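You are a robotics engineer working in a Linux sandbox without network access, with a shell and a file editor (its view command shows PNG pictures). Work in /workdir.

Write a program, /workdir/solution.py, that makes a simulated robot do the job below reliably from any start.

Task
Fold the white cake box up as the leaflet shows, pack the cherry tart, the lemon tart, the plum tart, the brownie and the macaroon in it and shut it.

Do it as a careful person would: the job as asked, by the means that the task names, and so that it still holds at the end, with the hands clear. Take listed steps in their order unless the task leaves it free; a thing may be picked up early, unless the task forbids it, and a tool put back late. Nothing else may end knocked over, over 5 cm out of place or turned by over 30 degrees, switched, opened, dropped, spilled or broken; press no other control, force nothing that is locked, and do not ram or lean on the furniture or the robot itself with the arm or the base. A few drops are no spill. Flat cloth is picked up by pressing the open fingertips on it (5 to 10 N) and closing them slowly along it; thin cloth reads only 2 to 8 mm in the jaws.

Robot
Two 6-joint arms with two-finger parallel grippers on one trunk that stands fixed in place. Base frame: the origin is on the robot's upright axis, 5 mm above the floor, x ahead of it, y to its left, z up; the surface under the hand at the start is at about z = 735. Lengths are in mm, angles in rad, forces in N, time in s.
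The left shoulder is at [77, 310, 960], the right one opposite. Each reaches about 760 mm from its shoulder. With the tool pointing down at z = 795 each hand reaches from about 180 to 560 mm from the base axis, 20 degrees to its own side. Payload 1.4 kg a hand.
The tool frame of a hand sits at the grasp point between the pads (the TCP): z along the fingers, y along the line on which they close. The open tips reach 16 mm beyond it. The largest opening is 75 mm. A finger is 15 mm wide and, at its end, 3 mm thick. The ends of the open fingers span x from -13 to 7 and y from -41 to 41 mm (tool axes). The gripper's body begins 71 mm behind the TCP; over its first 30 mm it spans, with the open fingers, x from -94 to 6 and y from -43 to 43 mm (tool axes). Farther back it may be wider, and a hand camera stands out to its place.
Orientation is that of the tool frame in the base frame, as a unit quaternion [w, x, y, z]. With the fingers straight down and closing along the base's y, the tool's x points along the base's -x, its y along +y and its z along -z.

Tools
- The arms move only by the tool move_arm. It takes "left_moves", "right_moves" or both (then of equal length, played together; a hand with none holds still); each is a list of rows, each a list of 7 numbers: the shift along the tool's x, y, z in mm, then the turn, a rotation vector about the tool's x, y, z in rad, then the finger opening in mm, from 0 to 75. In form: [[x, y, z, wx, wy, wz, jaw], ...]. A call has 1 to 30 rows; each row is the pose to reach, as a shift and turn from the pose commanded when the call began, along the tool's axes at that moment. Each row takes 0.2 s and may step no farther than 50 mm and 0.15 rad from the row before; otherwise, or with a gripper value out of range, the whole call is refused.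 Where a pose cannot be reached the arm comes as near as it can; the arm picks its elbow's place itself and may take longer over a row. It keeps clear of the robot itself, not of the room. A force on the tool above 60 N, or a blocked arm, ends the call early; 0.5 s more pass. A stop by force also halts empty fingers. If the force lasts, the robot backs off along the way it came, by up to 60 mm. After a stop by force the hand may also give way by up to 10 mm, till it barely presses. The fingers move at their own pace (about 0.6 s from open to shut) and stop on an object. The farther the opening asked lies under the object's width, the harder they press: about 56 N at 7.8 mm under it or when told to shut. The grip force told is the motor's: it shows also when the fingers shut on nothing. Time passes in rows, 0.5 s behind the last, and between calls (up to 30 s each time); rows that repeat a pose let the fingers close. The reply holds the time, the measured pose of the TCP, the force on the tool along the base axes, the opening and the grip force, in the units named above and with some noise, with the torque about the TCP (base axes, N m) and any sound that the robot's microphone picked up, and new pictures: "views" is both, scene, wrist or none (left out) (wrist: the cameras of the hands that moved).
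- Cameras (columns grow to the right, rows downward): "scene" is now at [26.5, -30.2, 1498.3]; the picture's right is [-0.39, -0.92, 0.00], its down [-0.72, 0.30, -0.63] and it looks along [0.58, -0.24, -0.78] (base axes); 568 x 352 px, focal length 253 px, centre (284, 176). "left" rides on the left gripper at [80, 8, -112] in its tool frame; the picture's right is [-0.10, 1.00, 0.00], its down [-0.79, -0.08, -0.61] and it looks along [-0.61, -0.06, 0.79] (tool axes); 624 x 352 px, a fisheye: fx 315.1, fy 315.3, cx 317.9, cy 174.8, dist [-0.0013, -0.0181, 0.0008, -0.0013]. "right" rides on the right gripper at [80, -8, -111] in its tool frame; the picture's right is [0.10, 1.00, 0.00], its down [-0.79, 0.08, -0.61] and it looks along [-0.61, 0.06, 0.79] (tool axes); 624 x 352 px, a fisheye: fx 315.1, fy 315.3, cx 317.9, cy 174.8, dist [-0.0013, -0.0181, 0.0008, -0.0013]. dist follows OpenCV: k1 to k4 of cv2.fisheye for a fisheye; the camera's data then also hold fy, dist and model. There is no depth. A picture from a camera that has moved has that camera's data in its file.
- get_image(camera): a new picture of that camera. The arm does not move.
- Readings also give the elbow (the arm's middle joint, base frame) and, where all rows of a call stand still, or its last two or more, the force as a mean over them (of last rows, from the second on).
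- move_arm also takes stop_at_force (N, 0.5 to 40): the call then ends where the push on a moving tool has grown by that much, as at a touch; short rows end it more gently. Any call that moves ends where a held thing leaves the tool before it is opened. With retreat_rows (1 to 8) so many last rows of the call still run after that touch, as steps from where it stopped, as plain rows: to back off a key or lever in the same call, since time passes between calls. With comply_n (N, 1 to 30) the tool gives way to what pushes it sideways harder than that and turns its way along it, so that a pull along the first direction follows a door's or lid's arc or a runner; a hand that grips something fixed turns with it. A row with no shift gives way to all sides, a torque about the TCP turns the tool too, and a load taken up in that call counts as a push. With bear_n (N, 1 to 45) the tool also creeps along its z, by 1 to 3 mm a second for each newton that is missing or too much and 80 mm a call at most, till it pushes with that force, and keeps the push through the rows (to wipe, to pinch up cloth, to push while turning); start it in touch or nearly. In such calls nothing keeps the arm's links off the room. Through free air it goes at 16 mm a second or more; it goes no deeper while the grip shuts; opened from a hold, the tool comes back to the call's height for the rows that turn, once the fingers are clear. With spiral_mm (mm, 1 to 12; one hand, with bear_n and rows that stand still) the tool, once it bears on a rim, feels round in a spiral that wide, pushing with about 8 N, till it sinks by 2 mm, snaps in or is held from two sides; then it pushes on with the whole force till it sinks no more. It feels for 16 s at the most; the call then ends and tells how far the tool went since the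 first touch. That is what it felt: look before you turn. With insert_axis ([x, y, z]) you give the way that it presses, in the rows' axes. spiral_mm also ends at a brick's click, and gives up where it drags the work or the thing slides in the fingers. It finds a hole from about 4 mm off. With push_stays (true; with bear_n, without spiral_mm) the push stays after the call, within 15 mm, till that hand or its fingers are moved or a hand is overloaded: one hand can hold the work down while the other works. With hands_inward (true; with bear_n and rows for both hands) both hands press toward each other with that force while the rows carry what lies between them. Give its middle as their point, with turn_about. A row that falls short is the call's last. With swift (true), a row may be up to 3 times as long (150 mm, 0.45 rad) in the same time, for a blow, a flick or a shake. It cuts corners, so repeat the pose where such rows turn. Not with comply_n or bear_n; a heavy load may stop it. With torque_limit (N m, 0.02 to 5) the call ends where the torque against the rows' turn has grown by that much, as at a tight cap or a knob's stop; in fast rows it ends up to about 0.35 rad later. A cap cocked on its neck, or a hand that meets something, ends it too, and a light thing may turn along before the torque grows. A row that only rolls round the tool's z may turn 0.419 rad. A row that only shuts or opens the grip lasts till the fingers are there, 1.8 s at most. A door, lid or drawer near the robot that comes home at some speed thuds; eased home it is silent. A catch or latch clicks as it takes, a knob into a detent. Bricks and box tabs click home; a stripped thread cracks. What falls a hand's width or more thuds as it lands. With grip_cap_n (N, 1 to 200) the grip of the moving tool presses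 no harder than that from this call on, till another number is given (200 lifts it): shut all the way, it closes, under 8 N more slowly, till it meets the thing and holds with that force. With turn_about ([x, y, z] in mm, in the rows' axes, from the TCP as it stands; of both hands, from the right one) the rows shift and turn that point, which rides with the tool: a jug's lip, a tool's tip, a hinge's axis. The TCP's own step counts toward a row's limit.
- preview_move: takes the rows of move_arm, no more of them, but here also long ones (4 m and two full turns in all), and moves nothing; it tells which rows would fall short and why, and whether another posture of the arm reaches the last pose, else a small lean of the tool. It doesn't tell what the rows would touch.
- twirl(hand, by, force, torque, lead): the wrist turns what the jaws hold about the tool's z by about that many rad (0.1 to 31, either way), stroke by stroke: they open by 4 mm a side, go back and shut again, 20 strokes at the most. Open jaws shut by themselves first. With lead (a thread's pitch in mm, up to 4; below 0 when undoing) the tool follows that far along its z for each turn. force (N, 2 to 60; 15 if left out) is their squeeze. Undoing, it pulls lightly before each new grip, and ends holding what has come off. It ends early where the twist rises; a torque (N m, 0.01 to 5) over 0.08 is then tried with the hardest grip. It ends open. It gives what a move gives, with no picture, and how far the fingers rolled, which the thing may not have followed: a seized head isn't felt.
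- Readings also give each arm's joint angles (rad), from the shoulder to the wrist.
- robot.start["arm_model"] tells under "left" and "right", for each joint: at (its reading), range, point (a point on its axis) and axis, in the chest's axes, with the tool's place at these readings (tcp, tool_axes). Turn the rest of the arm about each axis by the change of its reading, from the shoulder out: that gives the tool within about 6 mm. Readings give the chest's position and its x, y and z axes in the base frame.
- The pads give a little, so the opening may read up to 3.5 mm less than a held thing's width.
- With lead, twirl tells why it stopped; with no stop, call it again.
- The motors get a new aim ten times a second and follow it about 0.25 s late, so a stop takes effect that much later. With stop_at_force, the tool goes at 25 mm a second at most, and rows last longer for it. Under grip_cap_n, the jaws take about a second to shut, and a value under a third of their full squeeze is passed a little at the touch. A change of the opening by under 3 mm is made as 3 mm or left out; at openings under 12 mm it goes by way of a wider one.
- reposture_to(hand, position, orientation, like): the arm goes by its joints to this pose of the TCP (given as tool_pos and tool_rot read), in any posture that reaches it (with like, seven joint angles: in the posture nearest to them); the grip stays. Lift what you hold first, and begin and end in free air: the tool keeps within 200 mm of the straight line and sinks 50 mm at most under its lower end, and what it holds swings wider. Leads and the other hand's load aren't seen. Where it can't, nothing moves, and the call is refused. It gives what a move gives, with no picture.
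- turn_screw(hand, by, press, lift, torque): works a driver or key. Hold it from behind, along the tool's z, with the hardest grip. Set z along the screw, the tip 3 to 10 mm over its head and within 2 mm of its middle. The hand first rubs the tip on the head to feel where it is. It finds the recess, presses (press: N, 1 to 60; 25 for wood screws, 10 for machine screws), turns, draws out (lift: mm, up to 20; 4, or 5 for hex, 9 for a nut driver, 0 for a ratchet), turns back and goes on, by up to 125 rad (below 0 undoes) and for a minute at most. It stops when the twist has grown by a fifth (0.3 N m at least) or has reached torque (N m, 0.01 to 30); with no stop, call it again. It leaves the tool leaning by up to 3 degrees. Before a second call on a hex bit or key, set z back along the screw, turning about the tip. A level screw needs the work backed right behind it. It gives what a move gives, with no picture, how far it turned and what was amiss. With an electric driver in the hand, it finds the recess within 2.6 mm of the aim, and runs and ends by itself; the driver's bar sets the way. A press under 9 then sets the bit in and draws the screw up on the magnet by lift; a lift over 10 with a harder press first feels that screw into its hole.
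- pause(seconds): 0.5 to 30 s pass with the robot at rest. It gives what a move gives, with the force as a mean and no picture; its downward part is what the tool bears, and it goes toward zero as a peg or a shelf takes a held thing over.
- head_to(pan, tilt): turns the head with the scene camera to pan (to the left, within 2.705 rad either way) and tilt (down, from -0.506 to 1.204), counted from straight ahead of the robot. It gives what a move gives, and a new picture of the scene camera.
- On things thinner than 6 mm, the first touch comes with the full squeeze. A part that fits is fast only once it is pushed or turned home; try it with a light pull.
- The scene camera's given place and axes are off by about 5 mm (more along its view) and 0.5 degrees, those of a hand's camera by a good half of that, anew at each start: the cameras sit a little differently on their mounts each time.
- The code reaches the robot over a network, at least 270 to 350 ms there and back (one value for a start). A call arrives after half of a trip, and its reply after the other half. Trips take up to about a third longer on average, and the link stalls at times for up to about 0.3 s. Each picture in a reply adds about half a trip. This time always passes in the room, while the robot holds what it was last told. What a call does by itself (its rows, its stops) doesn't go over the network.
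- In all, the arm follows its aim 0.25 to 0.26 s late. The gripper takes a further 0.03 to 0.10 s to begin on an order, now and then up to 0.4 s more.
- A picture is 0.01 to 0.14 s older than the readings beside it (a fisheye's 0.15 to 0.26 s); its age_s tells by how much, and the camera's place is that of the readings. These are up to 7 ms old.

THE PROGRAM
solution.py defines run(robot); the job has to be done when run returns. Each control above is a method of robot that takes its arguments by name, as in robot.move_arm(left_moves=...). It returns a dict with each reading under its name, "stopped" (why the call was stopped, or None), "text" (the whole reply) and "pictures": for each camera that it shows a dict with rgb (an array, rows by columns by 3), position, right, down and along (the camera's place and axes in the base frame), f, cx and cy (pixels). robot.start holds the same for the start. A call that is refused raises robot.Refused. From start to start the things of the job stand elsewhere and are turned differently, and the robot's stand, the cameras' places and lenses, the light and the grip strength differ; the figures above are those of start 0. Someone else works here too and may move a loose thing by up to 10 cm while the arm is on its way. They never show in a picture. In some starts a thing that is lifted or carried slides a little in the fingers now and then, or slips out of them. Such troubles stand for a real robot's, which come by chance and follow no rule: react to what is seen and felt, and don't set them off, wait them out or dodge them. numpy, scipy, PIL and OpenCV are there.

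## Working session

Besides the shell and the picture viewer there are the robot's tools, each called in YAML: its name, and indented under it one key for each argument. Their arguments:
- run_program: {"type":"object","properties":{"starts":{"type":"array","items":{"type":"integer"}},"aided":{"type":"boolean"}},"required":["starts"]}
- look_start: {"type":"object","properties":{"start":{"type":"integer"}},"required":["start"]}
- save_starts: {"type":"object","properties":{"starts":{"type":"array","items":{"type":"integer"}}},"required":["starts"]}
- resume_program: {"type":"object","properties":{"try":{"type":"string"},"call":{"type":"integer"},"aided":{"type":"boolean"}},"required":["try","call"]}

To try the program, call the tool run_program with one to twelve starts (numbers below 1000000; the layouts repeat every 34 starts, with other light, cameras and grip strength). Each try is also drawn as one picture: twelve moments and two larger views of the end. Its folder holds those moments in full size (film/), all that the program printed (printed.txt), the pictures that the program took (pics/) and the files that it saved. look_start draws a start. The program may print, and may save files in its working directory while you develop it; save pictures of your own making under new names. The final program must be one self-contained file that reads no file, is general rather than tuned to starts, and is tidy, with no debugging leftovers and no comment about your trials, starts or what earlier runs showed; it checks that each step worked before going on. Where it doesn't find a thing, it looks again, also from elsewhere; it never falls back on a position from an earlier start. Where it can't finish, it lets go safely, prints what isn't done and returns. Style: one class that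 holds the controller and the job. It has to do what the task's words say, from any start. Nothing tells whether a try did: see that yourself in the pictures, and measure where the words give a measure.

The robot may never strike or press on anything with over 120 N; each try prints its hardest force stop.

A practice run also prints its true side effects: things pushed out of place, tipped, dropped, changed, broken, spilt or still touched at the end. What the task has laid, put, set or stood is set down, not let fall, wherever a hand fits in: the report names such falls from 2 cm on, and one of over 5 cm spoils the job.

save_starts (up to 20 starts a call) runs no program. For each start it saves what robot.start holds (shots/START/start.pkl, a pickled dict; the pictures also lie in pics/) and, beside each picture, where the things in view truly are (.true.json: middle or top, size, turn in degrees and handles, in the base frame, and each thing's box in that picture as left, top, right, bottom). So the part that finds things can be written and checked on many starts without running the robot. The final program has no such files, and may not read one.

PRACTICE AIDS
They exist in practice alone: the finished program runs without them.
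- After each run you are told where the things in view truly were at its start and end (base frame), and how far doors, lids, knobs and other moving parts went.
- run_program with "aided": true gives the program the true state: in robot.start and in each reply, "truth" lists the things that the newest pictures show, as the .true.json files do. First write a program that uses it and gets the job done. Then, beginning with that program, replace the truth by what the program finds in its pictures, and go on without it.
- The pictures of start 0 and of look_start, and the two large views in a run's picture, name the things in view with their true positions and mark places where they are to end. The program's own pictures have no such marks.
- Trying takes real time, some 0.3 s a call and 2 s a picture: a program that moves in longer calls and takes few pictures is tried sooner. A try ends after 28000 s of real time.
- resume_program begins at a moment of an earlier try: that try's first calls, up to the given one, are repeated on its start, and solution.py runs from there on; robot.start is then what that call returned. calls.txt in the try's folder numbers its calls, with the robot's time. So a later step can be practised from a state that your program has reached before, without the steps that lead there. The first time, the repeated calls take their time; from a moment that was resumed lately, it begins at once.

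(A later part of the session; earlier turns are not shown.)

```bash
cd /workdir; wc -l dev/p*.py dev/dbg.py; cat dev/p0_head.py; cat dev/mk.sh; cat dev/part.sh
```

```text
   306 dev/p0_head.py
   313 dev/p1_arm.py
   279 dev/p2_see.py
    92 dev/p3_survey.py
   399 dev/p4_fold.py
   164 dev/p5_plan.py
   198 dev/p6_pack.py
   107 dev/p7_shut.py
    63 dev/p8_job.py
    20 dev/pd.py
    43 dev/pd2.py
    17 dev/pd3.py
    99 dev/dbg.py
  2100 total
"""Folds the cake box as its leaflet shows, packs the five pastries in it and shuts it.

Lengths are in mm and poses are 4x4 matrices. The box frame has its origin on the table under the
middle of the box's floor, u towards the box's right side, v towards its back and z up.
"""
import re
from collections import namedtuple
from contextlib import suppress
from functools import partial
from itertools import product

import cv2
import numpy as np
from scipy.spatial import ConvexHull
from scipy.spatial.distance import cdist
from scipy.spatial.transform import Rotation

HANDS = ('left', 'right')
OTHER = {'left': 'right', 'right': 'left'}
UP = np.array([0., 0., 1.])


def rotation(vector):
    return cv2.Rodrigues(np.asarray(vector, float))[0]


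def rotvec(matrix):
    return Rotation.from_matrix(matrix).as_rotvec()


def unit(v):
    v = np.asarray(v, float)
    return v / (np.linalg.norm(v, axis=-1, keepdims=True) + 1e-12)


def about(axis, degrees):
    return rotation(unit(axis) * np.radians(degrees))


def pose(R=np.eye(3), p=(0, 0, 0)):
    M = np.eye(4)
    M[:3, :3], M[:3, 3] = R, p
    return M


def inverse(M):
    return pose(M[:3, :3].T, -M[:3, :3].T @ M[:3, 3])


def apply(M, points):
    return np.asarray(points, float) @ M[:3, :3].T + M[:3, 3]


def nudged(M, twist):
    """The pose shifted by twist[:3] and turned on the spot by twist[3:]."""
    return pose(rotation(twist[3:]) @ M[:3, :3], M[:3, 3] + twist[:3])


def gap(A, B):
    """The twist that nudges pose A into pose B."""
    return np.r_[B[:3, 3] - A[:3, 3], rotvec(B[:3, :3] @ A[:3, :3].T)]


def inside(polygon, points):
    a = np.asarray(polygon, float)
    b = np.roll(a, -1, 0)
    x, y = points[:, 0, None], points[:, 1, None]
    cross = (b[:, 0] - a[:, 0]) * (y - a[:, 1]) / (b[:, 1] - a[:, 1] + 1e-12) + a[:, 0]
    return (((a[:, 1] > y) != (b[:, 1] > y)) & (x < cross)).sum(1) % 2 == 1


def project(picture, points):
    """Pixels of points that are given in the camera's own frame."""
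    x, y, z = points[..., 0], points[..., 1], points[..., 2]
    if picture.get('model') == 'fisheye':
        r = np.hypot(x, y) + 1e-9
        angle = np.arctan2(r, z)
        scale = angle * np.polyval([*picture['dist'][::-1], 1], np.minimum(angle, 1.4) ** 2) / r
    else:
        scale = 1 / np.maximum(z, 1.)
    return np.stack([picture['cx'] + picture['f'] * scale * x,
                     picture['cy'] + picture.get('fy', picture['f']) * scale * y], -1)


def rays(picture, pixels):
    """Unit rays through pixels, in the camera's own frame."""
    pixels = np.asarray(pixels, float)
    x = (pixels[..., 0] - picture['cx']) / picture['f']
    y = (pixels[..., 1] - picture['cy']) / picture.get('fy', picture['f'])
    if picture.get('model') != 'fisheye':
        return unit(np.stack([x, y, np.ones_like(x)], -1))
    angle = r = np.hypot(x, y) + 1e-9
    for _ in range(6):
        angle = r / np.polyval([*picture['dist'][::-1], 1], angle ** 2)
    return np.stack([np.sin(angle) * x / r, np.sin(angle) * y / r, np.cos(angle)], -1)


def sample(image, pixels):
    pixels = np.asarray(pixels, np.float32)
    return cv2.remap(image, pixels[..., 0], pixels[..., 1], cv2.INTER_LINEAR, borderMode=cv2.BORDER_REPLICATE)


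def corners(low, high):
    return np.array([[x, y, z] for x in (low[0], high[0]) for y in (low[1], high[1]) for z in (low[2], high[2])], float)


def filled(vertices):
    """Points along the edges of a convex body."""
    pairs = np.unique(np.sort(ConvexHull(vertices).simplices[:, [[0, 1], [1, 2], [2, 0]]].reshape(-1, 2)), axis=0)
    return np.unique(np.vstack([np.linspace(a, b, int(np.linalg.norm(b - a) / 18) + 2) for a, b in vertices[pairs]]), axis=0)


def finer(path, parts):
    """The path with each leg cut into parts."""
    path = np.array(path, float)
    return np.vstack([path[:1], *np.linspace(path[:-1], path[1:], parts + 1, axis=1)[:, 1:]])


def polar(radius, degrees):
    return radius * np.array([np.cos(np.radians(degrees)), np.sin(np.radians(degrees))])


def wrapped(radians):
    return (radians + np.pi) % (2 * np.pi) - np.pi


# A grid of places (x, y) on and around the table, CELL apart.
CELL = 4.
GRID = np.stack(np.meshgrid(np.arange(0, 1100, CELL), np.arange(-900, 760, CELL), indexing='ij'), -1)


def cells(points):
    """Column and row of places in the grid."""
    return (np.asarray(points)[..., 1::-1] - GRID[0, 0, ::-1]) / CELL


def disc(radius):
    return cv2.getStructuringElement(cv2.MORPH_ELLIPSE, (2 * radius + 1,) * 2)


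def grown(mask, radius):
    return cv2.dilate(mask.astype(np.uint8), disc(radius)) > 0


def opened(mask, radius):
    return grown(~grown(~mask, radius), radius)


def depth(mask):
    """For each cell of the grid how far it lies inside the mask."""
    inner, outer = (cv2.distanceTransform(part.astype(np.uint8), cv2.DIST_L2, 5) for part in (mask, ~mask))
    return CELL * (inner - outer)


def largest_patch(mask):
    count, labels = cv2.connectedComponents(mask.astype(np.uint8))
    return mask & (labels == np.bincount(labels.ravel(), mask.ravel(), count).argmax())


def convex(mask):
    if not mask.any():
        return mask
    return cv2.fillConvexPoly(mask.astype(np.uint8), cv2.convexHull(np.argwhere(mask)[:, ::-1].astype(np.int32)), 1) > 0


def beyond_edge(score):
    """The cells beyond the straight line that cuts the most negative score off the near side of the grid."""
    def cut(degrees):
        steps = ((GRID @ polar(1, degrees) + 900) / CELL).astype(int)
        total = np.cumsum(np.bincount(steps.ravel(), score.ravel()))
        return total.min(), steps > total.argmin()

    return min(map(cut, range(-50, 51)), key=lambda option: option[0])[1]


def blank_panels():
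    """name: (parent, point on the crease, direction away from the crease, outline), on the flat blank."""
    def both(half):
        return half + [(-u, v) for u, v in half[::-1]]

    panels = {
        'floor': (None, None, None, both([(96.5, -86.5), (96.5, 86.5)])),
        'front': ('floor', (0, -86.5), (0, -1), both([(97.7, -127.7), (97.7, -86.5)])),
        'top': ('front', (0, -127.7), (0, -1), both([(93.7, -134.5), (93.7, -127.7)])),
        'inner': ('top', (0, -134.5), (0, -1), both([(37.5, -173.4), (37.5, -176.1), (72, -176.1), (72, -173.4),
                                                     (91.7, -173.4), (93, -134.5)])),
        'back': ('floor', (0, 86.5), (0, 1), both([(96.5, 86.5), (96.5, 127.5)])),
        'lid': ('back', (0, 127.5), (0, 1), both([(92.3, 127.5), (92.3, 290.5)])),
        'flap': ('lid', (0, 290.5), (0, 1), both([(86.2, 290.5), (75.2, 323.5)]))}
    for name, s in (('R', 1), ('L', -1)):
        def mirrored(points):
            return [(s * u, v) for u, v in points][::s]

        panels['side' + name] = ('floor', (s * 96.5, 0), (s, 0), mirrored(
            [(96.5, -83.2), (137.5, -83.2), (137.5, 83.2), (96.5, 83.2)]))
        panels['fear' + name] = ('side' + name, (s * 117, -83.2), (0, -1), mirrored(
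            [(99.8, -135.3), (124.3, -135.3), (135.4, -117.5), (135.4, -83.2), (99.8, -83.2)]))
        panels['bear' + name] = ('side' + name, (s * 117, 83.2), (0, 1), mirrored(
            [(99.5, 83.2), (135.4, 83.2), (135.4, 112.7), (124.3, 130.8), (99.5, 130.8)]))
        panels['wing' + name] = ('lid', (s * 92.3, 209), (s, 0), mirrored(
            [(92.3, 132), (102, 135.8), (111, 145.2), (118.3, 155.8), (124.8, 170), (124.8, 271), (92.3, 284)]))
    return panels


CARD = 3.
PANELS = blank_panels()
NAMES = list(PANELS)
LENGTH = {name: ((np.array(outline) - point) @ away).max() for name, (_, point, away, outline) in PANELS.items() if point}
LENGTH['inner'] = 39.
SLOTS = [[(s * 36.5, -77.6), (s * 72.8, -77.6), (s * 72.8, -81.4), (s * 36.5, -81.4)][::s] for s in (1, -1)]


def turned_body(*rings, sides=16):
    """Points round a body, from its rings (radius, height)."""
    return np.array([[*polar(radius, (k + .5) * 360 / sides), z] for radius, z in rings for k in range(sides)])


# For each pastry its width, its body and the part of it that shows its own colour.
Pastry = namedtuple('Pastry', 'width body face')
TART = Pastry(46, turned_body((19, 0), (23, 20)), turned_body((17, 20)))
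PASTRIES = {'cherry tart': TART, 'lemon tart': TART, 'plum tart': TART,
            'brownie': Pastry(40, *[turned_body((28, 0), (28, 24), sides=4)] * 2),
            'macaroon': Pastry(42, *[turned_body((20, 0), (21, 6), (18, 16), (10, 23), (1, 25))] * 2)}

# The thickness of their board, the height at which they are carried, and places (u, v) for them in the box.
BOARD, CARRY = 12., 62.
BERTHS = [(-49, 38), (-49, -32), (49, 38), (49, -32), (0, 3), (0, 44), (0, -38), (-56, 3), (56, 3)]

# Colours against the white card's, as logarithms of red to green, green to blue and brightness: means and spreads.
COLOURS = {'cherry tart': ((1.1, 0, -1.2), (.3, .27, .35)),
           'lemon tart': ((.19, 1.2, -.5), (.06, .27, .35)),
           'plum tart': ((.48, -.4, -1.1), (.15, .25, .35)),
           'brownie': ((.25, .1, -1.15), (.05, .06, .35)),
           'macaroon': ((.13, .24, -.1), (.045, .05, .3)),
           'crust': ((.23, .48, -.4), (.05, .1, .35)),
           'board': ((.29, .33, -.75), (.055, .09, .35)),
           'table': ((-.25, .1, -.7), (.12, .08, .45)),
           'grey': ((0, 0, -.5), (.04, .05, .7))}
IN_GLARE = {'cherry tart': ('plum tart', 'brownie'), 'plum tart': ('brownie',), 'lemon tart': ('macaroon',)}

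# The right arm at zero angles, from the chest; the left one is its mirror image.
AXIS_POINTS = np.array([[60, -300, 0], [80, -300, 0], [80, -300, 264], [20, -300, 509], [20, -300, 583],
                        [20, -300, 583]], float)
AXES = np.array([[0, 0, 1], [0, 1, 0], [0, 1, 0], [0, 1, 0], [1, 0, 0], [0, 1, 0]], float)
TOOL = pose(about([1, 0, 0], -90), [64, -133.7, 583])
MIRROR = {'right': np.eye(4), 'left': np.diag([1., -1, 1, 1])}
SHOULDER = {hand: apply(MIRROR[hand], AXIS_POINTS[0]) for hand in HANDS}
SPAN = np.array([[-2.58, -1.53, .3, -1.535, .04, -2.055], [3.01, 2.05, 3.05, 1.535, 3.1, 2.055]])
STIFFNESS = np.array([68, 68, 68, 8.5, 8.5, 8.5]) * 1000
MOST_GIVE = .35
JOINT_LAG = np.array([.005, .011, .010, .008, .008, .008])

# In the tool frame: one finger with the jaws shut, the rest of the hand, and the end of the fingers.
FINGER = np.array([[6.5, 0, 16], [6.5, 2.5, 16], [-5.5, 0, 16], [-5.5, 2.5, 16], [7, 0, -66], [7, 25, -66],
                   [7, 25, -50], [7, 8, -12], [-56, 0, -36], [-56, 20, -40], [-94, 0, -55], [-94, 25, -55]], float)
BODY = [corners((-94, -45, -100), (7, 45, -62)), corners((-78, -34, -190), (-10, 34, -100)),
        corners((-10, -22, -126), (95, 22, -98))]
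FILLED = [filled(part) for part in [FINGER] + BODY]
TIP = np.array([.5, 0, 16])

# A waypoint: true pose, jaw opening, the push to exert there (force and moment) and speed in mm a second.
Way = namedtuple('Way', 'pose jaw push speed', defaults=(None, np.zeros(6), None))

# How a hand stands to a crease: which way round, where along it, and how far it leans to its camera's side.
Stance = namedtuple('Stance', 'hand flip along pitch')

# How a hand presses on the card: where in the box frame, with what heading, and how far it leans to its camera's side.
Hold = namedtuple('Hold', 'hand u v heading pitch')

# How a hand holds a pastry: the place of its foot, the way the fingers point, how far they lean and fall short of its middle.
Grasp = namedtuple('Grasp', 'x y z heading pitch short')

# A stroke presses this hard (N) and rolls this far. A crease keeps the share SET of what it was bent beyond
# FLEX. A flap counts as flat below FLAT, and its edge slides on a finger beyond STEEP (degrees).
PRESS, TILT, SET, FLEX, FLAT, STEEP = 24., 32., .62, 14., 8., 96.

# For each kind of flap the angle to bend it to, and the angle at which it has to rest afterwards.
FOLDS = {'side': (163, 77), 'top': (135, 52), 'front': (84, 26), 'wing': (158, 80), 'flap': (112, 48)}

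# Angles and spreads of the creases that the locked front wall holds.
LOCKED = {'front': (89, 1), 'top': (81, 1), 'inner': (98, 1), 'sideR': (88.5, 1), 'sideL': (88.5, 1), 'fearR': (90, 1), 'fearL': (90, 1)}

# Angles from which to start looking for a panel that hangs on another one of unknown angle.
GUESSES = {'inner': (0, 30, 57, 99), 'lid': (0, 15, 30, 45, 60, 95)}

# Room to spare for a hand: no more than AMPLE is looked for, and with less than ENOUGH the box is moved.
AMPLE, ENOUGH = 20., 4.

# Where the hands wait, and the place of the box (x, y, yaw) at which both arms reach best round it.
PARKED = {hand: Way(pose(np.diag([-1., 1, -1]), [250, y, 1000]), 75.) for hand, y in zip(HANDS, (480, -480))}
WORKPLACE = np.array([415, -75, np.radians(185)])

# A step of the job and the creases that it bends: plan() gives its room and how the hands stand, do() takes the latter.
Step = namedtuple('Step', 'what creases plan do')

# Layout of the filter's state: the box's pose, each arm's joint offsets and remaining pose error,
# the scene camera's pose error and the angles of the creases (degrees).
BOX, PLACE = slice(0, 6), [0, 1, 5]
OFFSETS = {'left': slice(6, 12), 'right': slice(18, 24)}
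SLACK = {'left': slice(12, 18), 'right': slice(24, 30), 'scene': slice(30, 36)}
CREASE = {name: 35 + i for i, name in enumerate(NAMES) if i}
SLACK_SD = np.array([1.5, 1.5, 1.5, .006, .006, .006])


class Trouble(Exception):
    """A step that could not be done."""
#!/bin/bash
# mk.sh [expfile] [run folder, call number to resume after]
cd /workdir; cat dev/p[0-9]*_*.py dev/dbg.py > dev/lib.py; cat dev/lib.py ${1:-dev/exp.py} > solution.py
if [ -n "$2" ]; then python3 - "$2" "$3" >> solution.py <<'P'
import sys,pickle,base64,zlib
L=pickle.load(open(sys.argv[1]+'/log.pkl','rb')); e=[e for _,_,e in L if e and e['n']==int(sys.argv[2])+1][0]
print('STATE=%r'%base64.b64encode(zlib.compress(pickle.dumps(e['pre']))))
P
fi
python3 -c "import solution"
#!/bin/bash
# part.sh RUN_START CALL 'from step' 'to step'
cd /workdir; (cat dev/e_part.py; echo "FROM,TO='$3','$4'") > /tmp/e_part.py; dev/mk.sh /tmp/e_part.py runs/${1%_*}_start${1#*_} $2
```

```bash
cd /workdir; cat dev/p4_fold.py
```

```text
    # ------------------------------------------------------------------ placing fingers at a crease

    def crease(self, name, along=0.):
        """A frame on the underside of a panel's crease: x along it, y away from the parent, z up from the parent."""
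        parent, point, away, _ = PANELS[name]
        R = np.array([[away[1], -away[0], 0], [*away, 0], UP]).T
        return self.box() @ self.panel_poses()[parent] @ pose(R, [*point, 0]) @ pose(p=[along, 0, 0])

    @staticmethod
    def fingertip(frame, stance, point, tilt, jaw, force=(0, 0), offset=0.):
        """The end of the fingers at a point (out, up) from a crease, exerting a force (out, up) there.

        The jaws close across the crease, and the tilt raises the outer finger. The offset tells how far
        outward from the middle of the jaws the point lies.
        """
        R = about([1, 0, 0], tilt)
        point, force = np.array([stance.along, *point]), frame[:3, 1:3] @ force
        M = (frame @ pose(R @ about([0, 1, 0], -stance.flip * stance.pitch), point + .1 * abs(stance.pitch) * R[:, 2])
             @ pose(np.diag([-stance.flip, stance.flip, -1.]), [0, -offset, 0]) @ pose(p=-TIP))
        return Way(M, float(np.clip(jaw, 0, 75)), np.r_[force, np.cross(apply(frame, point) - M[:3, 3], force)])

    def astride(self, frame, stance, inset, tilt, jaw, height=0., press=0.):
        """The inner fingertip on the card inside a crease, the outer one beyond it."""
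        return self.fingertip(frame, stance, (-inset - 2.5, CARD + height), tilt, jaw, (0, -press), -jaw / 2 - 2.5)

    @staticmethod
    def stances(hands, alongs, pitches):
        """All stances of these kinds, those from early in each list first."""
        stances = [Stance(*kind) for kind in product(hands, (1, -1), alongs, pitches)]
        return sorted(stances, key=lambda s: 3 * hands.index(s.hand) + .7 * alongs.index(s.along) + 2 * pitches.index(s.pitch))

    def hover(self, hand, make):
        """Brings a hand to the waypoint that make() gives and looks, till the box is seen to have stayed."""
        for _ in range(4):
            way = make()
            self.see(self.travel(hand, way.pose, way.jaw, hold=2, views='both', grip=200))
            if np.linalg.norm(gap(way.pose, make().pose) * [1, 1, .3, 100, 100, 100]) < 15:
                return
        raise Trouble('the box keeps moving')

    # ------------------------------------------------------------------ bending a flap against a braced finger

    def profile(self, name):
        """Length and angle of a flap out to the corner that a finger takes; how far out and up the flap reaches."""
        poses = self.panel_poses()
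        to_crease = inverse(self.crease(name)) @ self.box()
        chain = {'top': ('top', 'inner'), 'front': ('front', 'top', 'inner')}.get(name, (name,))
        ends = [apply(to_crease @ poses[part], [*(np.add(PANELS[part][1], LENGTH[part] * np.array(PANELS[part][2]))), CARD / 2])
                for part in chain]
        y, z = ends[int(name == 'top' or name == 'front' and self.angle(name) < FLAT)][1:] - [0, CARD / 2]
        return np.hypot(y, z), np.degrees(np.arctan2(z, y)), max(0., *(end[1] for end in ends)), max(end[2] for end in ends)

    @staticmethod
    def stroke(length, inset, start, target):
        """Tilts, jaw openings and flap angles of a stroke.

        The hand first rolls the flap up without sliding on its edge; if the flap is then steep enough
        to slide, the jaws close on to the target.
        """
        def edge(angle, tilt):
            """The opening at which the outer finger touches the flap, and how far up the finger its edge lies."""
            root = polar(CARD / 2, angle - 90 - tilt) + polar(inset + 2.5, -tilt) + polar(CARD / 2, -90 - tilt)
            end = root + polar(length, angle - tilt)
            at_tip = root[0] + (end[0] - root[0]) * np.clip(-root[1] / (end[1] - root[1] + 1e-9), 0, 1)
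            return max(end[0], at_tip if angle > 90 else 0) - 2.5, end[1]

        first = -np.degrees(np.arctan2(CARD, length + inset + 6)) if start < FLAT else 0.
        path, angle, grip = [], start, edge(start, first)[1]
        for tilt in np.linspace(first, TILT, 9):
            while angle < min(target, 88 + tilt) and edge(angle + .5, tilt)[1] <= grip:
                angle += .5
            path.append((tilt, edge(angle, tilt)[0], angle))
        if angle > STEEP:
            path += [(TILT, edge(step, TILT)[0], step) for step in np.linspace(angle, target, int(abs(target - angle) / 9) + 2)[1:]]
        return path

    def flap_stance(self, name):
        frame, points = self.crease(name), self.obstacles(box=False)

        def room(stance):
            at = partial(self.astride, frame, stance, 36)
            ways = [self.astride(frame, stance, 22, -4, 75, press=PRESS), at(TILT, 18, press=PRESS),
                    at(TILT, 60, press=PRESS), at(0, 75, 75)]
            return self.room(stance.hand, ways, points)

        alongs = {'side': (0, -25, 25, -50, 50), 'wing': (0, -25, 25), 'flap': (0, -25, 25)}.get(name[:4], (0,))
        return self.roomiest(self.stances(('right', 'left'), alongs, (0, 12, -12, 22)), room)

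    def side_stance(self, pick):
        """Of the sides still to be folded, the one that pick (max or min) takes by its room."""
        names = sorted(('sideR', 'sideL'), key=self.angle)
        plans = {name: self.flap_stance(name) for name in names[:1 + int(self.angle(names[1]) < 74)]}
        name = pick(sorted(plans, reverse=True), key=lambda each: min(plans[each][0], AMPLE))
        return plans[name][0], (name, plans[name][1])

    def balance(self, hand, at, tilt):
        """Rolls the pressing hand till both fingertips bear on what is under them."""
        step, last = 1.8, 0
        for _ in range(6):
            force, moment = self.reading[hand + '_ft_force'][2], 1000 * np.array(self.reading[hand + '_moment'])
            axis = unit(gap(at(0, 75).pose, at(10, 75).pose)[3:])
            off = moment @ axis / (75 * max(force, 10)) + .07
            step /= 2 if off * last < 0 else 1
            if abs(off) < .2 or step < .5:
                break
            tilt, last = tilt + step * np.clip(off, -.6, .6), off
            self.move(**{hand: [at(tilt, 75, press=PRESS)]}, hold=1)
        return tilt

    def bend(self, name, stance, target):
        """One stroke on a flap, which stays held. Returns the angle planned and the maker of the waypoints."""
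        def plan():
            length, start, extent, height = self.profile(name)
            inset = min(48. if name == 'front' else 36., 68 - extent)
            path = self.stroke(length, inset, max(0., start), target + start - self.angle(name))
            at = partial(self.astride, self.crease(name), stance, inset)
            return path, at, at(0, 75, max(height + 20, 58))

        hand = stance.hand
        if np.linalg.norm(gap(self.goal[hand].pose, plan()[2].pose) * [1, 1, .3, 100, 100, 100]) > 25:
            self.hover(hand, lambda: plan()[2])
        path, at, above = plan()
        tilt = 1.3 * path[0][0]
        ways = [above, at(tilt, 75, 5), at(tilt, 75, -1)._replace(speed=30), at(tilt, 75, press=PRESS)]
        ways = [way._replace(speed=way.speed or 100) for way in ways]
        if tilt:
            self.move(**{hand: ways}, hold=1)
            tilt, ways = self.balance(hand, at, tilt), []
        _, last_jaw, last_angle = path[-1]
        reached = last_angle - path[0][2] + self.angle(name)
        through, flat = reached > target - 3, self.angle(name) < FLAT
        for k, (step, jaw, angle) in enumerate([(tilt, *path[0][1:])] * 4 + path[1:]):
            pinch = jaw - (9 + flat * step / 4) * (angle < last_angle - 5 or not through)
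            ways.append(at(step, 75 if flat and k < 4 else jaw, press=PRESS)._replace(jaw=float(np.clip(pinch, last_jaw * through, 75))))
        self.move(**{hand: ways}, speed=45, hold=8 if through else 1, grip=19 if flat else 13)
        return reached, at

    def unbend(self, hand, at, height):
        """Lets a bent flap go, rises and takes pictures."""
        jaw = self.reading[hand + '_gripper_width']
        ways = [at(TILT - 4, min(jaw + 15, 75), press=PRESS), at(TILT / 2, min(max(jaw + 15, 65), 75), press=PRESS / 2),
                at(0, 75, press=8), at(0, 75, 3), at(0, 75, height)]
        return self.move(**{hand: ways}, speed=90, hold=2, grip=200, views='both')

    def fold_flap(self, name, stance):
        """Strokes a flap till it is seen to rest steeply enough."""
        target, enough = FOLDS[name.rstrip('RL')]
        self.calibrate(stance.hand)
        self.park(OTHER[stance.hand])
        for _ in range(6):
            if self.angle(name) < enough:
                reached, at = self.bend(name, stance, target)
                reply = self.unbend(stance.hand, at, 90 if name == 'front' else 65)
                self.loosen(**{name: (max(self.angle(name), SET * (min(reached, 145) - FLEX)), 8)})
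                self.see(reply, name)
        if self.angle(name) < enough:
            raise Trouble('a flap springs back too far')

    # ------------------------------------------------------------------ holding the card down

    def holding(self, hold, height=0., press=0.):
        """Both open fingertips on the card, or at a height above it."""
        frame = self.box() @ pose(about(UP, hold.heading), [hold.u, hold.v, CARD])
        return self.fingertip(frame, Stance(hold.hand, -1, 0, hold.pitch), (0, height), 0, 75, (0, -press))

    def hold_down(self, hold):
        at = partial(self.holding, hold)
        self.hover(hold.hand, lambda: at(65))
        self.move(**{hold.hand: [at(65), at(6), at(-1)._replace(speed=30), at(0, PRESS)]}, speed=100, hold=1)

    def lift_off(self, hand):
        """Stops pressing, opens the jaws if they grip, and parks the hand."""
        way, width = self.goal[hand], self.reading[hand + '_gripper_width']
        jaw = min(width + 18, 75.) if width > 3 else way.jaw
        if way.push.any() or jaw > way.jaw + 3:
            self.move(**{hand: [way._replace(jaw=jaw), way._replace(jaw=jaw, push=way.push / 6), Way(way.pose, jaw)]}, hold=1)
        self.park(hand)

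    # ------------------------------------------------------------------ the ears

    def ear_ways(self, name, stance):
        """The back of the inner finger hooks the ear round, the jaws pinch it to its side wall and let it go."""
        side = PANELS[name][0]
        frame, sense = self.crease(side), -np.prod(np.sign(PANELS[name][1]))
        flare = LENGTH[side] * np.cos(np.radians(np.clip(self.angle(side), 75, 90)))

        def at(inner, outer, beyond, height=12):
            return self.astride(frame, stance._replace(along=sense * (83.2 + beyond)), inner, 0, inner + outer, height)

        pinch, end = 6.5 if name.startswith('bear') else 22.5, 52 - .3 * stance.pitch
        path = finer([(-17 - flare, 29 + flare, end), (2 - flare, 10 + flare, end), (16, 10 + flare, end - 6),
                      (28, 10 + flare, end - 21), (33, 9 + flare, 5), (28, 4, -18), (pinch, 1.5, -28)], 3)
        away = finer([path[-1], (30, 2, -24), (52, 2, -20)], 3)
        return (at(*path[0], 62), [at(*point) for point in path],
                [at(*point) for point in away] + [at(52, 16, -20), at(52, 16, -20, 62), at(37, 38, 5, 75)])

    def ear_stances(self, name):
        """A stance at the ear for one hand, and a hold on the card for the other."""
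        points, ways, holds = self.obstacles(box=False), {}, {}
        aside = -45 * np.sign(PANELS[name][1][0])
        places = {'left': (-60, -115) if name.startswith('bear') else (-162,),
                  'right': (190,) if name.startswith('bear') else (60, 115)}
        for hand, heading in zip(HANDS, (-90, 90)):
            options = [Hold(hand, u, v, heading + turn, pitch)
                       for pitch, u, v, turn in product((38, 25), (0, aside), places[hand], (0, -30, 30)) if v > -160 or not turn]
            holds[OTHER[hand]] = options
        alone, chosen = {}, {}

        def hold_room(stance, hold):
            held = self.holding(hold, 0, PRESS)
            if hold not in alone:
                alone[hold] = self.room(hold.hand, [held, self.holding(hold, 65)], points)
            return min(alone[hold], self.room(stance.hand, ways[stance], points, held) - 8) if alone[hold] > 0 else alone[hold]

        def room(stance):
            above, sweep, away = self.ear_ways(name, stance)
            ways[stance] = [away[-3], away[-1], *sweep[::6], above]
            least = self.room(stance.hand, ways[stance], points)
            if least > 0:
                least, chosen[stance] = self.roomiest(holds[stance.hand], partial(hold_room, stance))
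            return least

        least, stance = self.roomiest(self.stances(('right', 'left'), [0], (20, 30, 10)), room)
        return least, (chosen.get(stance), stance)

    def fold_ear(self, name, choice):
        hold, stance = choice
        hand, enough = stance.hand, 85 if name.startswith('bear') else 66
        for each in HANDS:
            self.calibrate(each)
        self.park(hand)
        self.hold_down(hold)
        for _ in range(3):
            if self.angle(name) < enough:
                self.hover(hand, lambda: self.ear_ways(name, stance)[0])
                above, sweep, away = self.ear_ways(name, stance)
                self.move(**{hand: [above] + sweep}, speed=60, hold=5, grip=10)
                reply = self.move(**{hand: away}, speed=80, hold=2, grip=200, views='both')
                self.loosen(**{name: (enough + 8, 8)})
                self.see(reply, PANELS[name][0], name)
        if self.angle(name) < enough:
            raise Trouble('an ear springs back too far')
        self.park(hand)
        self.lift_off(hold.hand)

    # ------------------------------------------------------------------ the front wall

    def roll_ways(self, stance):
        """With the outer fingertip braced at the front wall's foot, the inner one levels the inner wall and rolls it over."""
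        frame = self.crease('front')

        def at(lean, jaw, foot=(4, 0), force=(0, 0)):
            return self.fingertip(frame, stance, foot, -lean, jaw, force, jaw / 2 + 2.5)

        level = [at(62, 60, (32, 8)), at(62, 60, (8, 1)), at(62, 60, force=(-5, -8)),
                 *(at(*point, force=(-12, -12)) for point in finer([(62, 60), (51, 57), (42, 60)], 3)), at(42, 60, force=(-8, -20))]
        path = finer([(42, 60), (35, 54), (30, 47), (26, 39), (22, 31), (17, 23)], 3)
        return at(56, 60, (62, 40)), level, [at(*point, force=(-5, -30)) for point in path]

    def upright(self, stance):
        """The room and the stance for the same hand when it stands upright over the front wall."""
        return self.roomiest([stance._replace(pitch=stance.pitch + more) for more in (0, 8, 16, 24)], lambda option: min(
            self.ease(stance.hand, self.fingertip(self.crease('front'), option, (-4, z), 0, 40)) for z in (4, 70)))

    def roll_stances(self):
        """Stances of the hand that holds the front wall up and of the one that rolls the inner wall over."""
        frame, points = self.crease('front'), self.obstacles(box=False)

        def room(pair):
            holder, roller = pair
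            at = partial(self.astride, frame, holder, 34)
            held = at(TILT + 4, 52, press=PRESS)
            least = self.room(holder.hand, [held, at(0, 75, press=PRESS), at(0, 75, 90)], points)
            if least < 0:
                return least
            above, _, roll = self.roll_ways(roller)
            return min(least, self.room(roller.hand, [above, *roll[::5]], points, held), self.upright(roller)[0])

        return self.roomiest([(holder, roller) for roller in self.stances(['left'], (45, -45), (0, 12, 24))
                              for holder in self.stances(['right'], [-50 * np.sign(roller.along)], (12, 0, 22))], room)

    def roll_down(self, holder, roller):
        """One hand holds the front wall up while the other rolls the inner wall down over the ears, and stays there."""
        hand = roller.hand
        self.park(hand)
        _, held = self.bend('front', holder, FOLDS['front'][0])
        self.loosen(front=(82, 6), fearR=(93, 6), fearL=(93, 6))
        above = self.roll_ways(roller)[0]
        self.see(self.travel(hand, above.pose, above.jaw, hold=2, views='both'), 'front', 'top')
        if self.angle('front') < 68:
            raise Trouble('the front wall is not held up')
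        above, level, roll = self.roll_ways(roller)
        back = partial(self.astride, self.crease('front'), holder, 48, TILT)
        rep(self,'left','front',*WATCH)
        self.move(**{hand: [above] + level}, speed=60, hold=1); rep(self,'left','front',*WATCH)
        self.move(**{holder.hand: [held(TILT, 66, press=PRESS), held(TILT, 66, press=3), held(TILT, 70, 2), back(75, 2),
                                   back(75, press=PRESS), back(60, press=PRESS)]}, speed=50, hold=2, grip=10); rep(self,'left','front',*WATCH)
        self.move(**{hand: roll}, speed=45, hold=2, grip=40); rep(self,'left','front',*WATCH)
        self.move(**{holder.hand: [back(75, press=PRESS), back(75, press=6), back(75, 4), held(TILT, 75, 70)]}, speed=80, grip=200); rep(self,'left','front',*WATCH)
        self.loosen(**LOCKED)
        self.park(holder.hand)

    def squeeze_home(self, stance):
        """The jaws, astride the double wall, squeeze it and rock it till its tabs have reached their slots."""
        hand, at = stance.hand, partial(self.fingertip, self.crease('front'), stance)
        low, high = (-3.4, 7), (-3.4, 70)
        self.move(**{hand: [at((-8, 5), -3, 22, (0, -5)), *[at(low, -3, 0, (0, -3))] * 4]}, speed=40, grip=200); rep(self,'left','front',*WATCH)
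        for _ in range(3):
            if self.reading[hand + '_gripper_width'] > 12:
                rocking = ((-7, 5), (-7, 5), (0, 15), (10, 20), (10, 20), (10, 20), (0, 5))
                self.move(**{hand: [at(low, tilt, 0, (0, -press)) for tilt, press in rocking]}, speed=45, hold=1); rep(self,'left','front',*WATCH)
        reply = self.move(**{hand: [at(low, 0, 0), *[at(low, 0, 40)] * 3, at(high, 0, 40)]}, speed=80, hold=2, views='both'); rep(self,'left','front',*WATCH)
        self.see(reply, 'front', 'inner')

    def press_home(self):
        """Both fingertips press on the top of the double wall till its tabs click."""
        points = self.obstacles(box=False)
        holds = [Hold(hand, 0, -81, heading, pitch) for pitch in (10, 20, 30) for hand in HANDS for heading in (-90, 90)]
        room, hold = self.roomiest(holds, lambda option: self.room(option.hand, [self.holding(option, 41, PRESS), self.holding(option, 72)], points))
        if room < 0:
            raise Trouble('the top of the front wall is out of reach')
        at = partial(self.holding, hold)
        self.park(OTHER[hold.hand])
        self.hover(hold.hand, lambda: at(72))
        self.move(**{hold.hand: [at(72), at(47), at(41)._replace(speed=25), at(41, PRESS)]}, speed=70, hold=3)
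        if self.clicks < 2:
            self.move(**{hold.hand: [at(41, 44)]}, hold=4)
        self.see(self.move(**{hold.hand: [at(41), at(72)]}, speed=70, hold=2, views='both'))

    def double_wall(self, pair):
        """Rolls the inner wall down, if it is not, and locks its tabs in the floor."""
        def down():
            return self.angle('front') + self.angle('top') + self.angle('inner') > 245

        holder, roller = pair
        stance = self.upright(roller)[1]
        if down():
            self.park(holder.hand)
            self.hover(roller.hand, lambda: self.fingertip(self.crease('front'), stance, (-8, 70), 0, 46))
            self.move(**{roller.hand: [self.fingertip(self.crease('front'), stance, (-8, z), 0, 46) for z in (70, 8)]}, speed=80)
        else:
            self.roll_down(holder, roller)
        self.squeeze_home(stance)
        if self.clicks < 2 and not down():
            raise Trouble('the inner wall did not stay down')
        self.loosen(**LOCKED)
        self.press_home()
        if self.clicks < 2:
            raise Trouble('the tabs did not click home')
        self.rims = self.rim_points(locked=True)

    # ------------------------------------------------------------------ the back wall

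    def raise_ways(self, wing, stance):
        """A hand takes the lid by a wing, swings it up about the back crease, lets it back to where it rests and leaves."""
        hinge, frame = self.crease('back'), self.crease(wing)

        def at(angle, lift=0., jaw=0., height=11.):
            swung = hinge @ pose(about([1, 0, 0], max(0., angle - self.angle('back')))) @ inverse(hinge) @ frame
            return self.fingertip(swung, stance, (0, height), 0, jaw, (0, lift))

        swing = finer([(0, 0), (12, 7), (28, 7), (56, 4), (85, 4), (85, 4), (60, 2), (35, 0)], 3)
        return [at(0, 0, 40, 62), at(0, 0, 40), *[at(0)] * 5], [at(*point) for point in swing], [*[at(35, 0, 36)] * 4, at(35, 0, 36, 70)]

    def raise_stances(self):
        """A hold on the floor for the left hand, and a wing with a stance at it for the right one."""
        points, chosen = self.obstacles(box=False), {}

        def room(option):
            take, swing, leave = self.raise_ways(*option)
            least = self.room('right', [take[0], *swing[::6], leave[-1]], points)
            if least > 0:
                aside = -30 * np.sign(PANELS[option[0]][1][0])
                holds = [Hold('left', aside, v, heading, pitch) for v in (40, 25) for pitch in (30, 38) for heading in (-90, -60, -120)]
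                own, chosen[option] = self.roomiest(holds, lambda hold: self.room(
                    'left', [self.holding(hold, 0, PRESS)], points, swing[12]) if self.ease('left', self.holding(hold, 65)) > 0 else -1)
                least = min(least, own)
            return least

        options = [(wing, Stance('right', flip, 9 * side, flip * side * backward))
                   for backward in (33, 24) for wing, side in (('wingR', 1), ('wingL', -1)) for flip in (1, -1)]
        least, option = self.roomiest(options, room)
        return least, (chosen.get(option), option)

    def raise_back(self, choice):
        hold, option = choice
        self.park('right')
        self.hold_down(hold)
        self.hover('right', lambda: self.raise_ways(*option)[0][0])
        take, swing, leave = self.raise_ways(*option)
        self.move(right=take + swing, speed=60, grip=30)
        reply = self.move(right=leave, speed=80, hold=2, grip=200, views='both')
        self.loosen(back=(35, 8))
        self.see(reply, 'back')
        if self.angle('back') + self.angle('lid') < 27:
            raise Trouble('the back wall did not come up')
        self.park('right')
        self.lift_off('left')
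```

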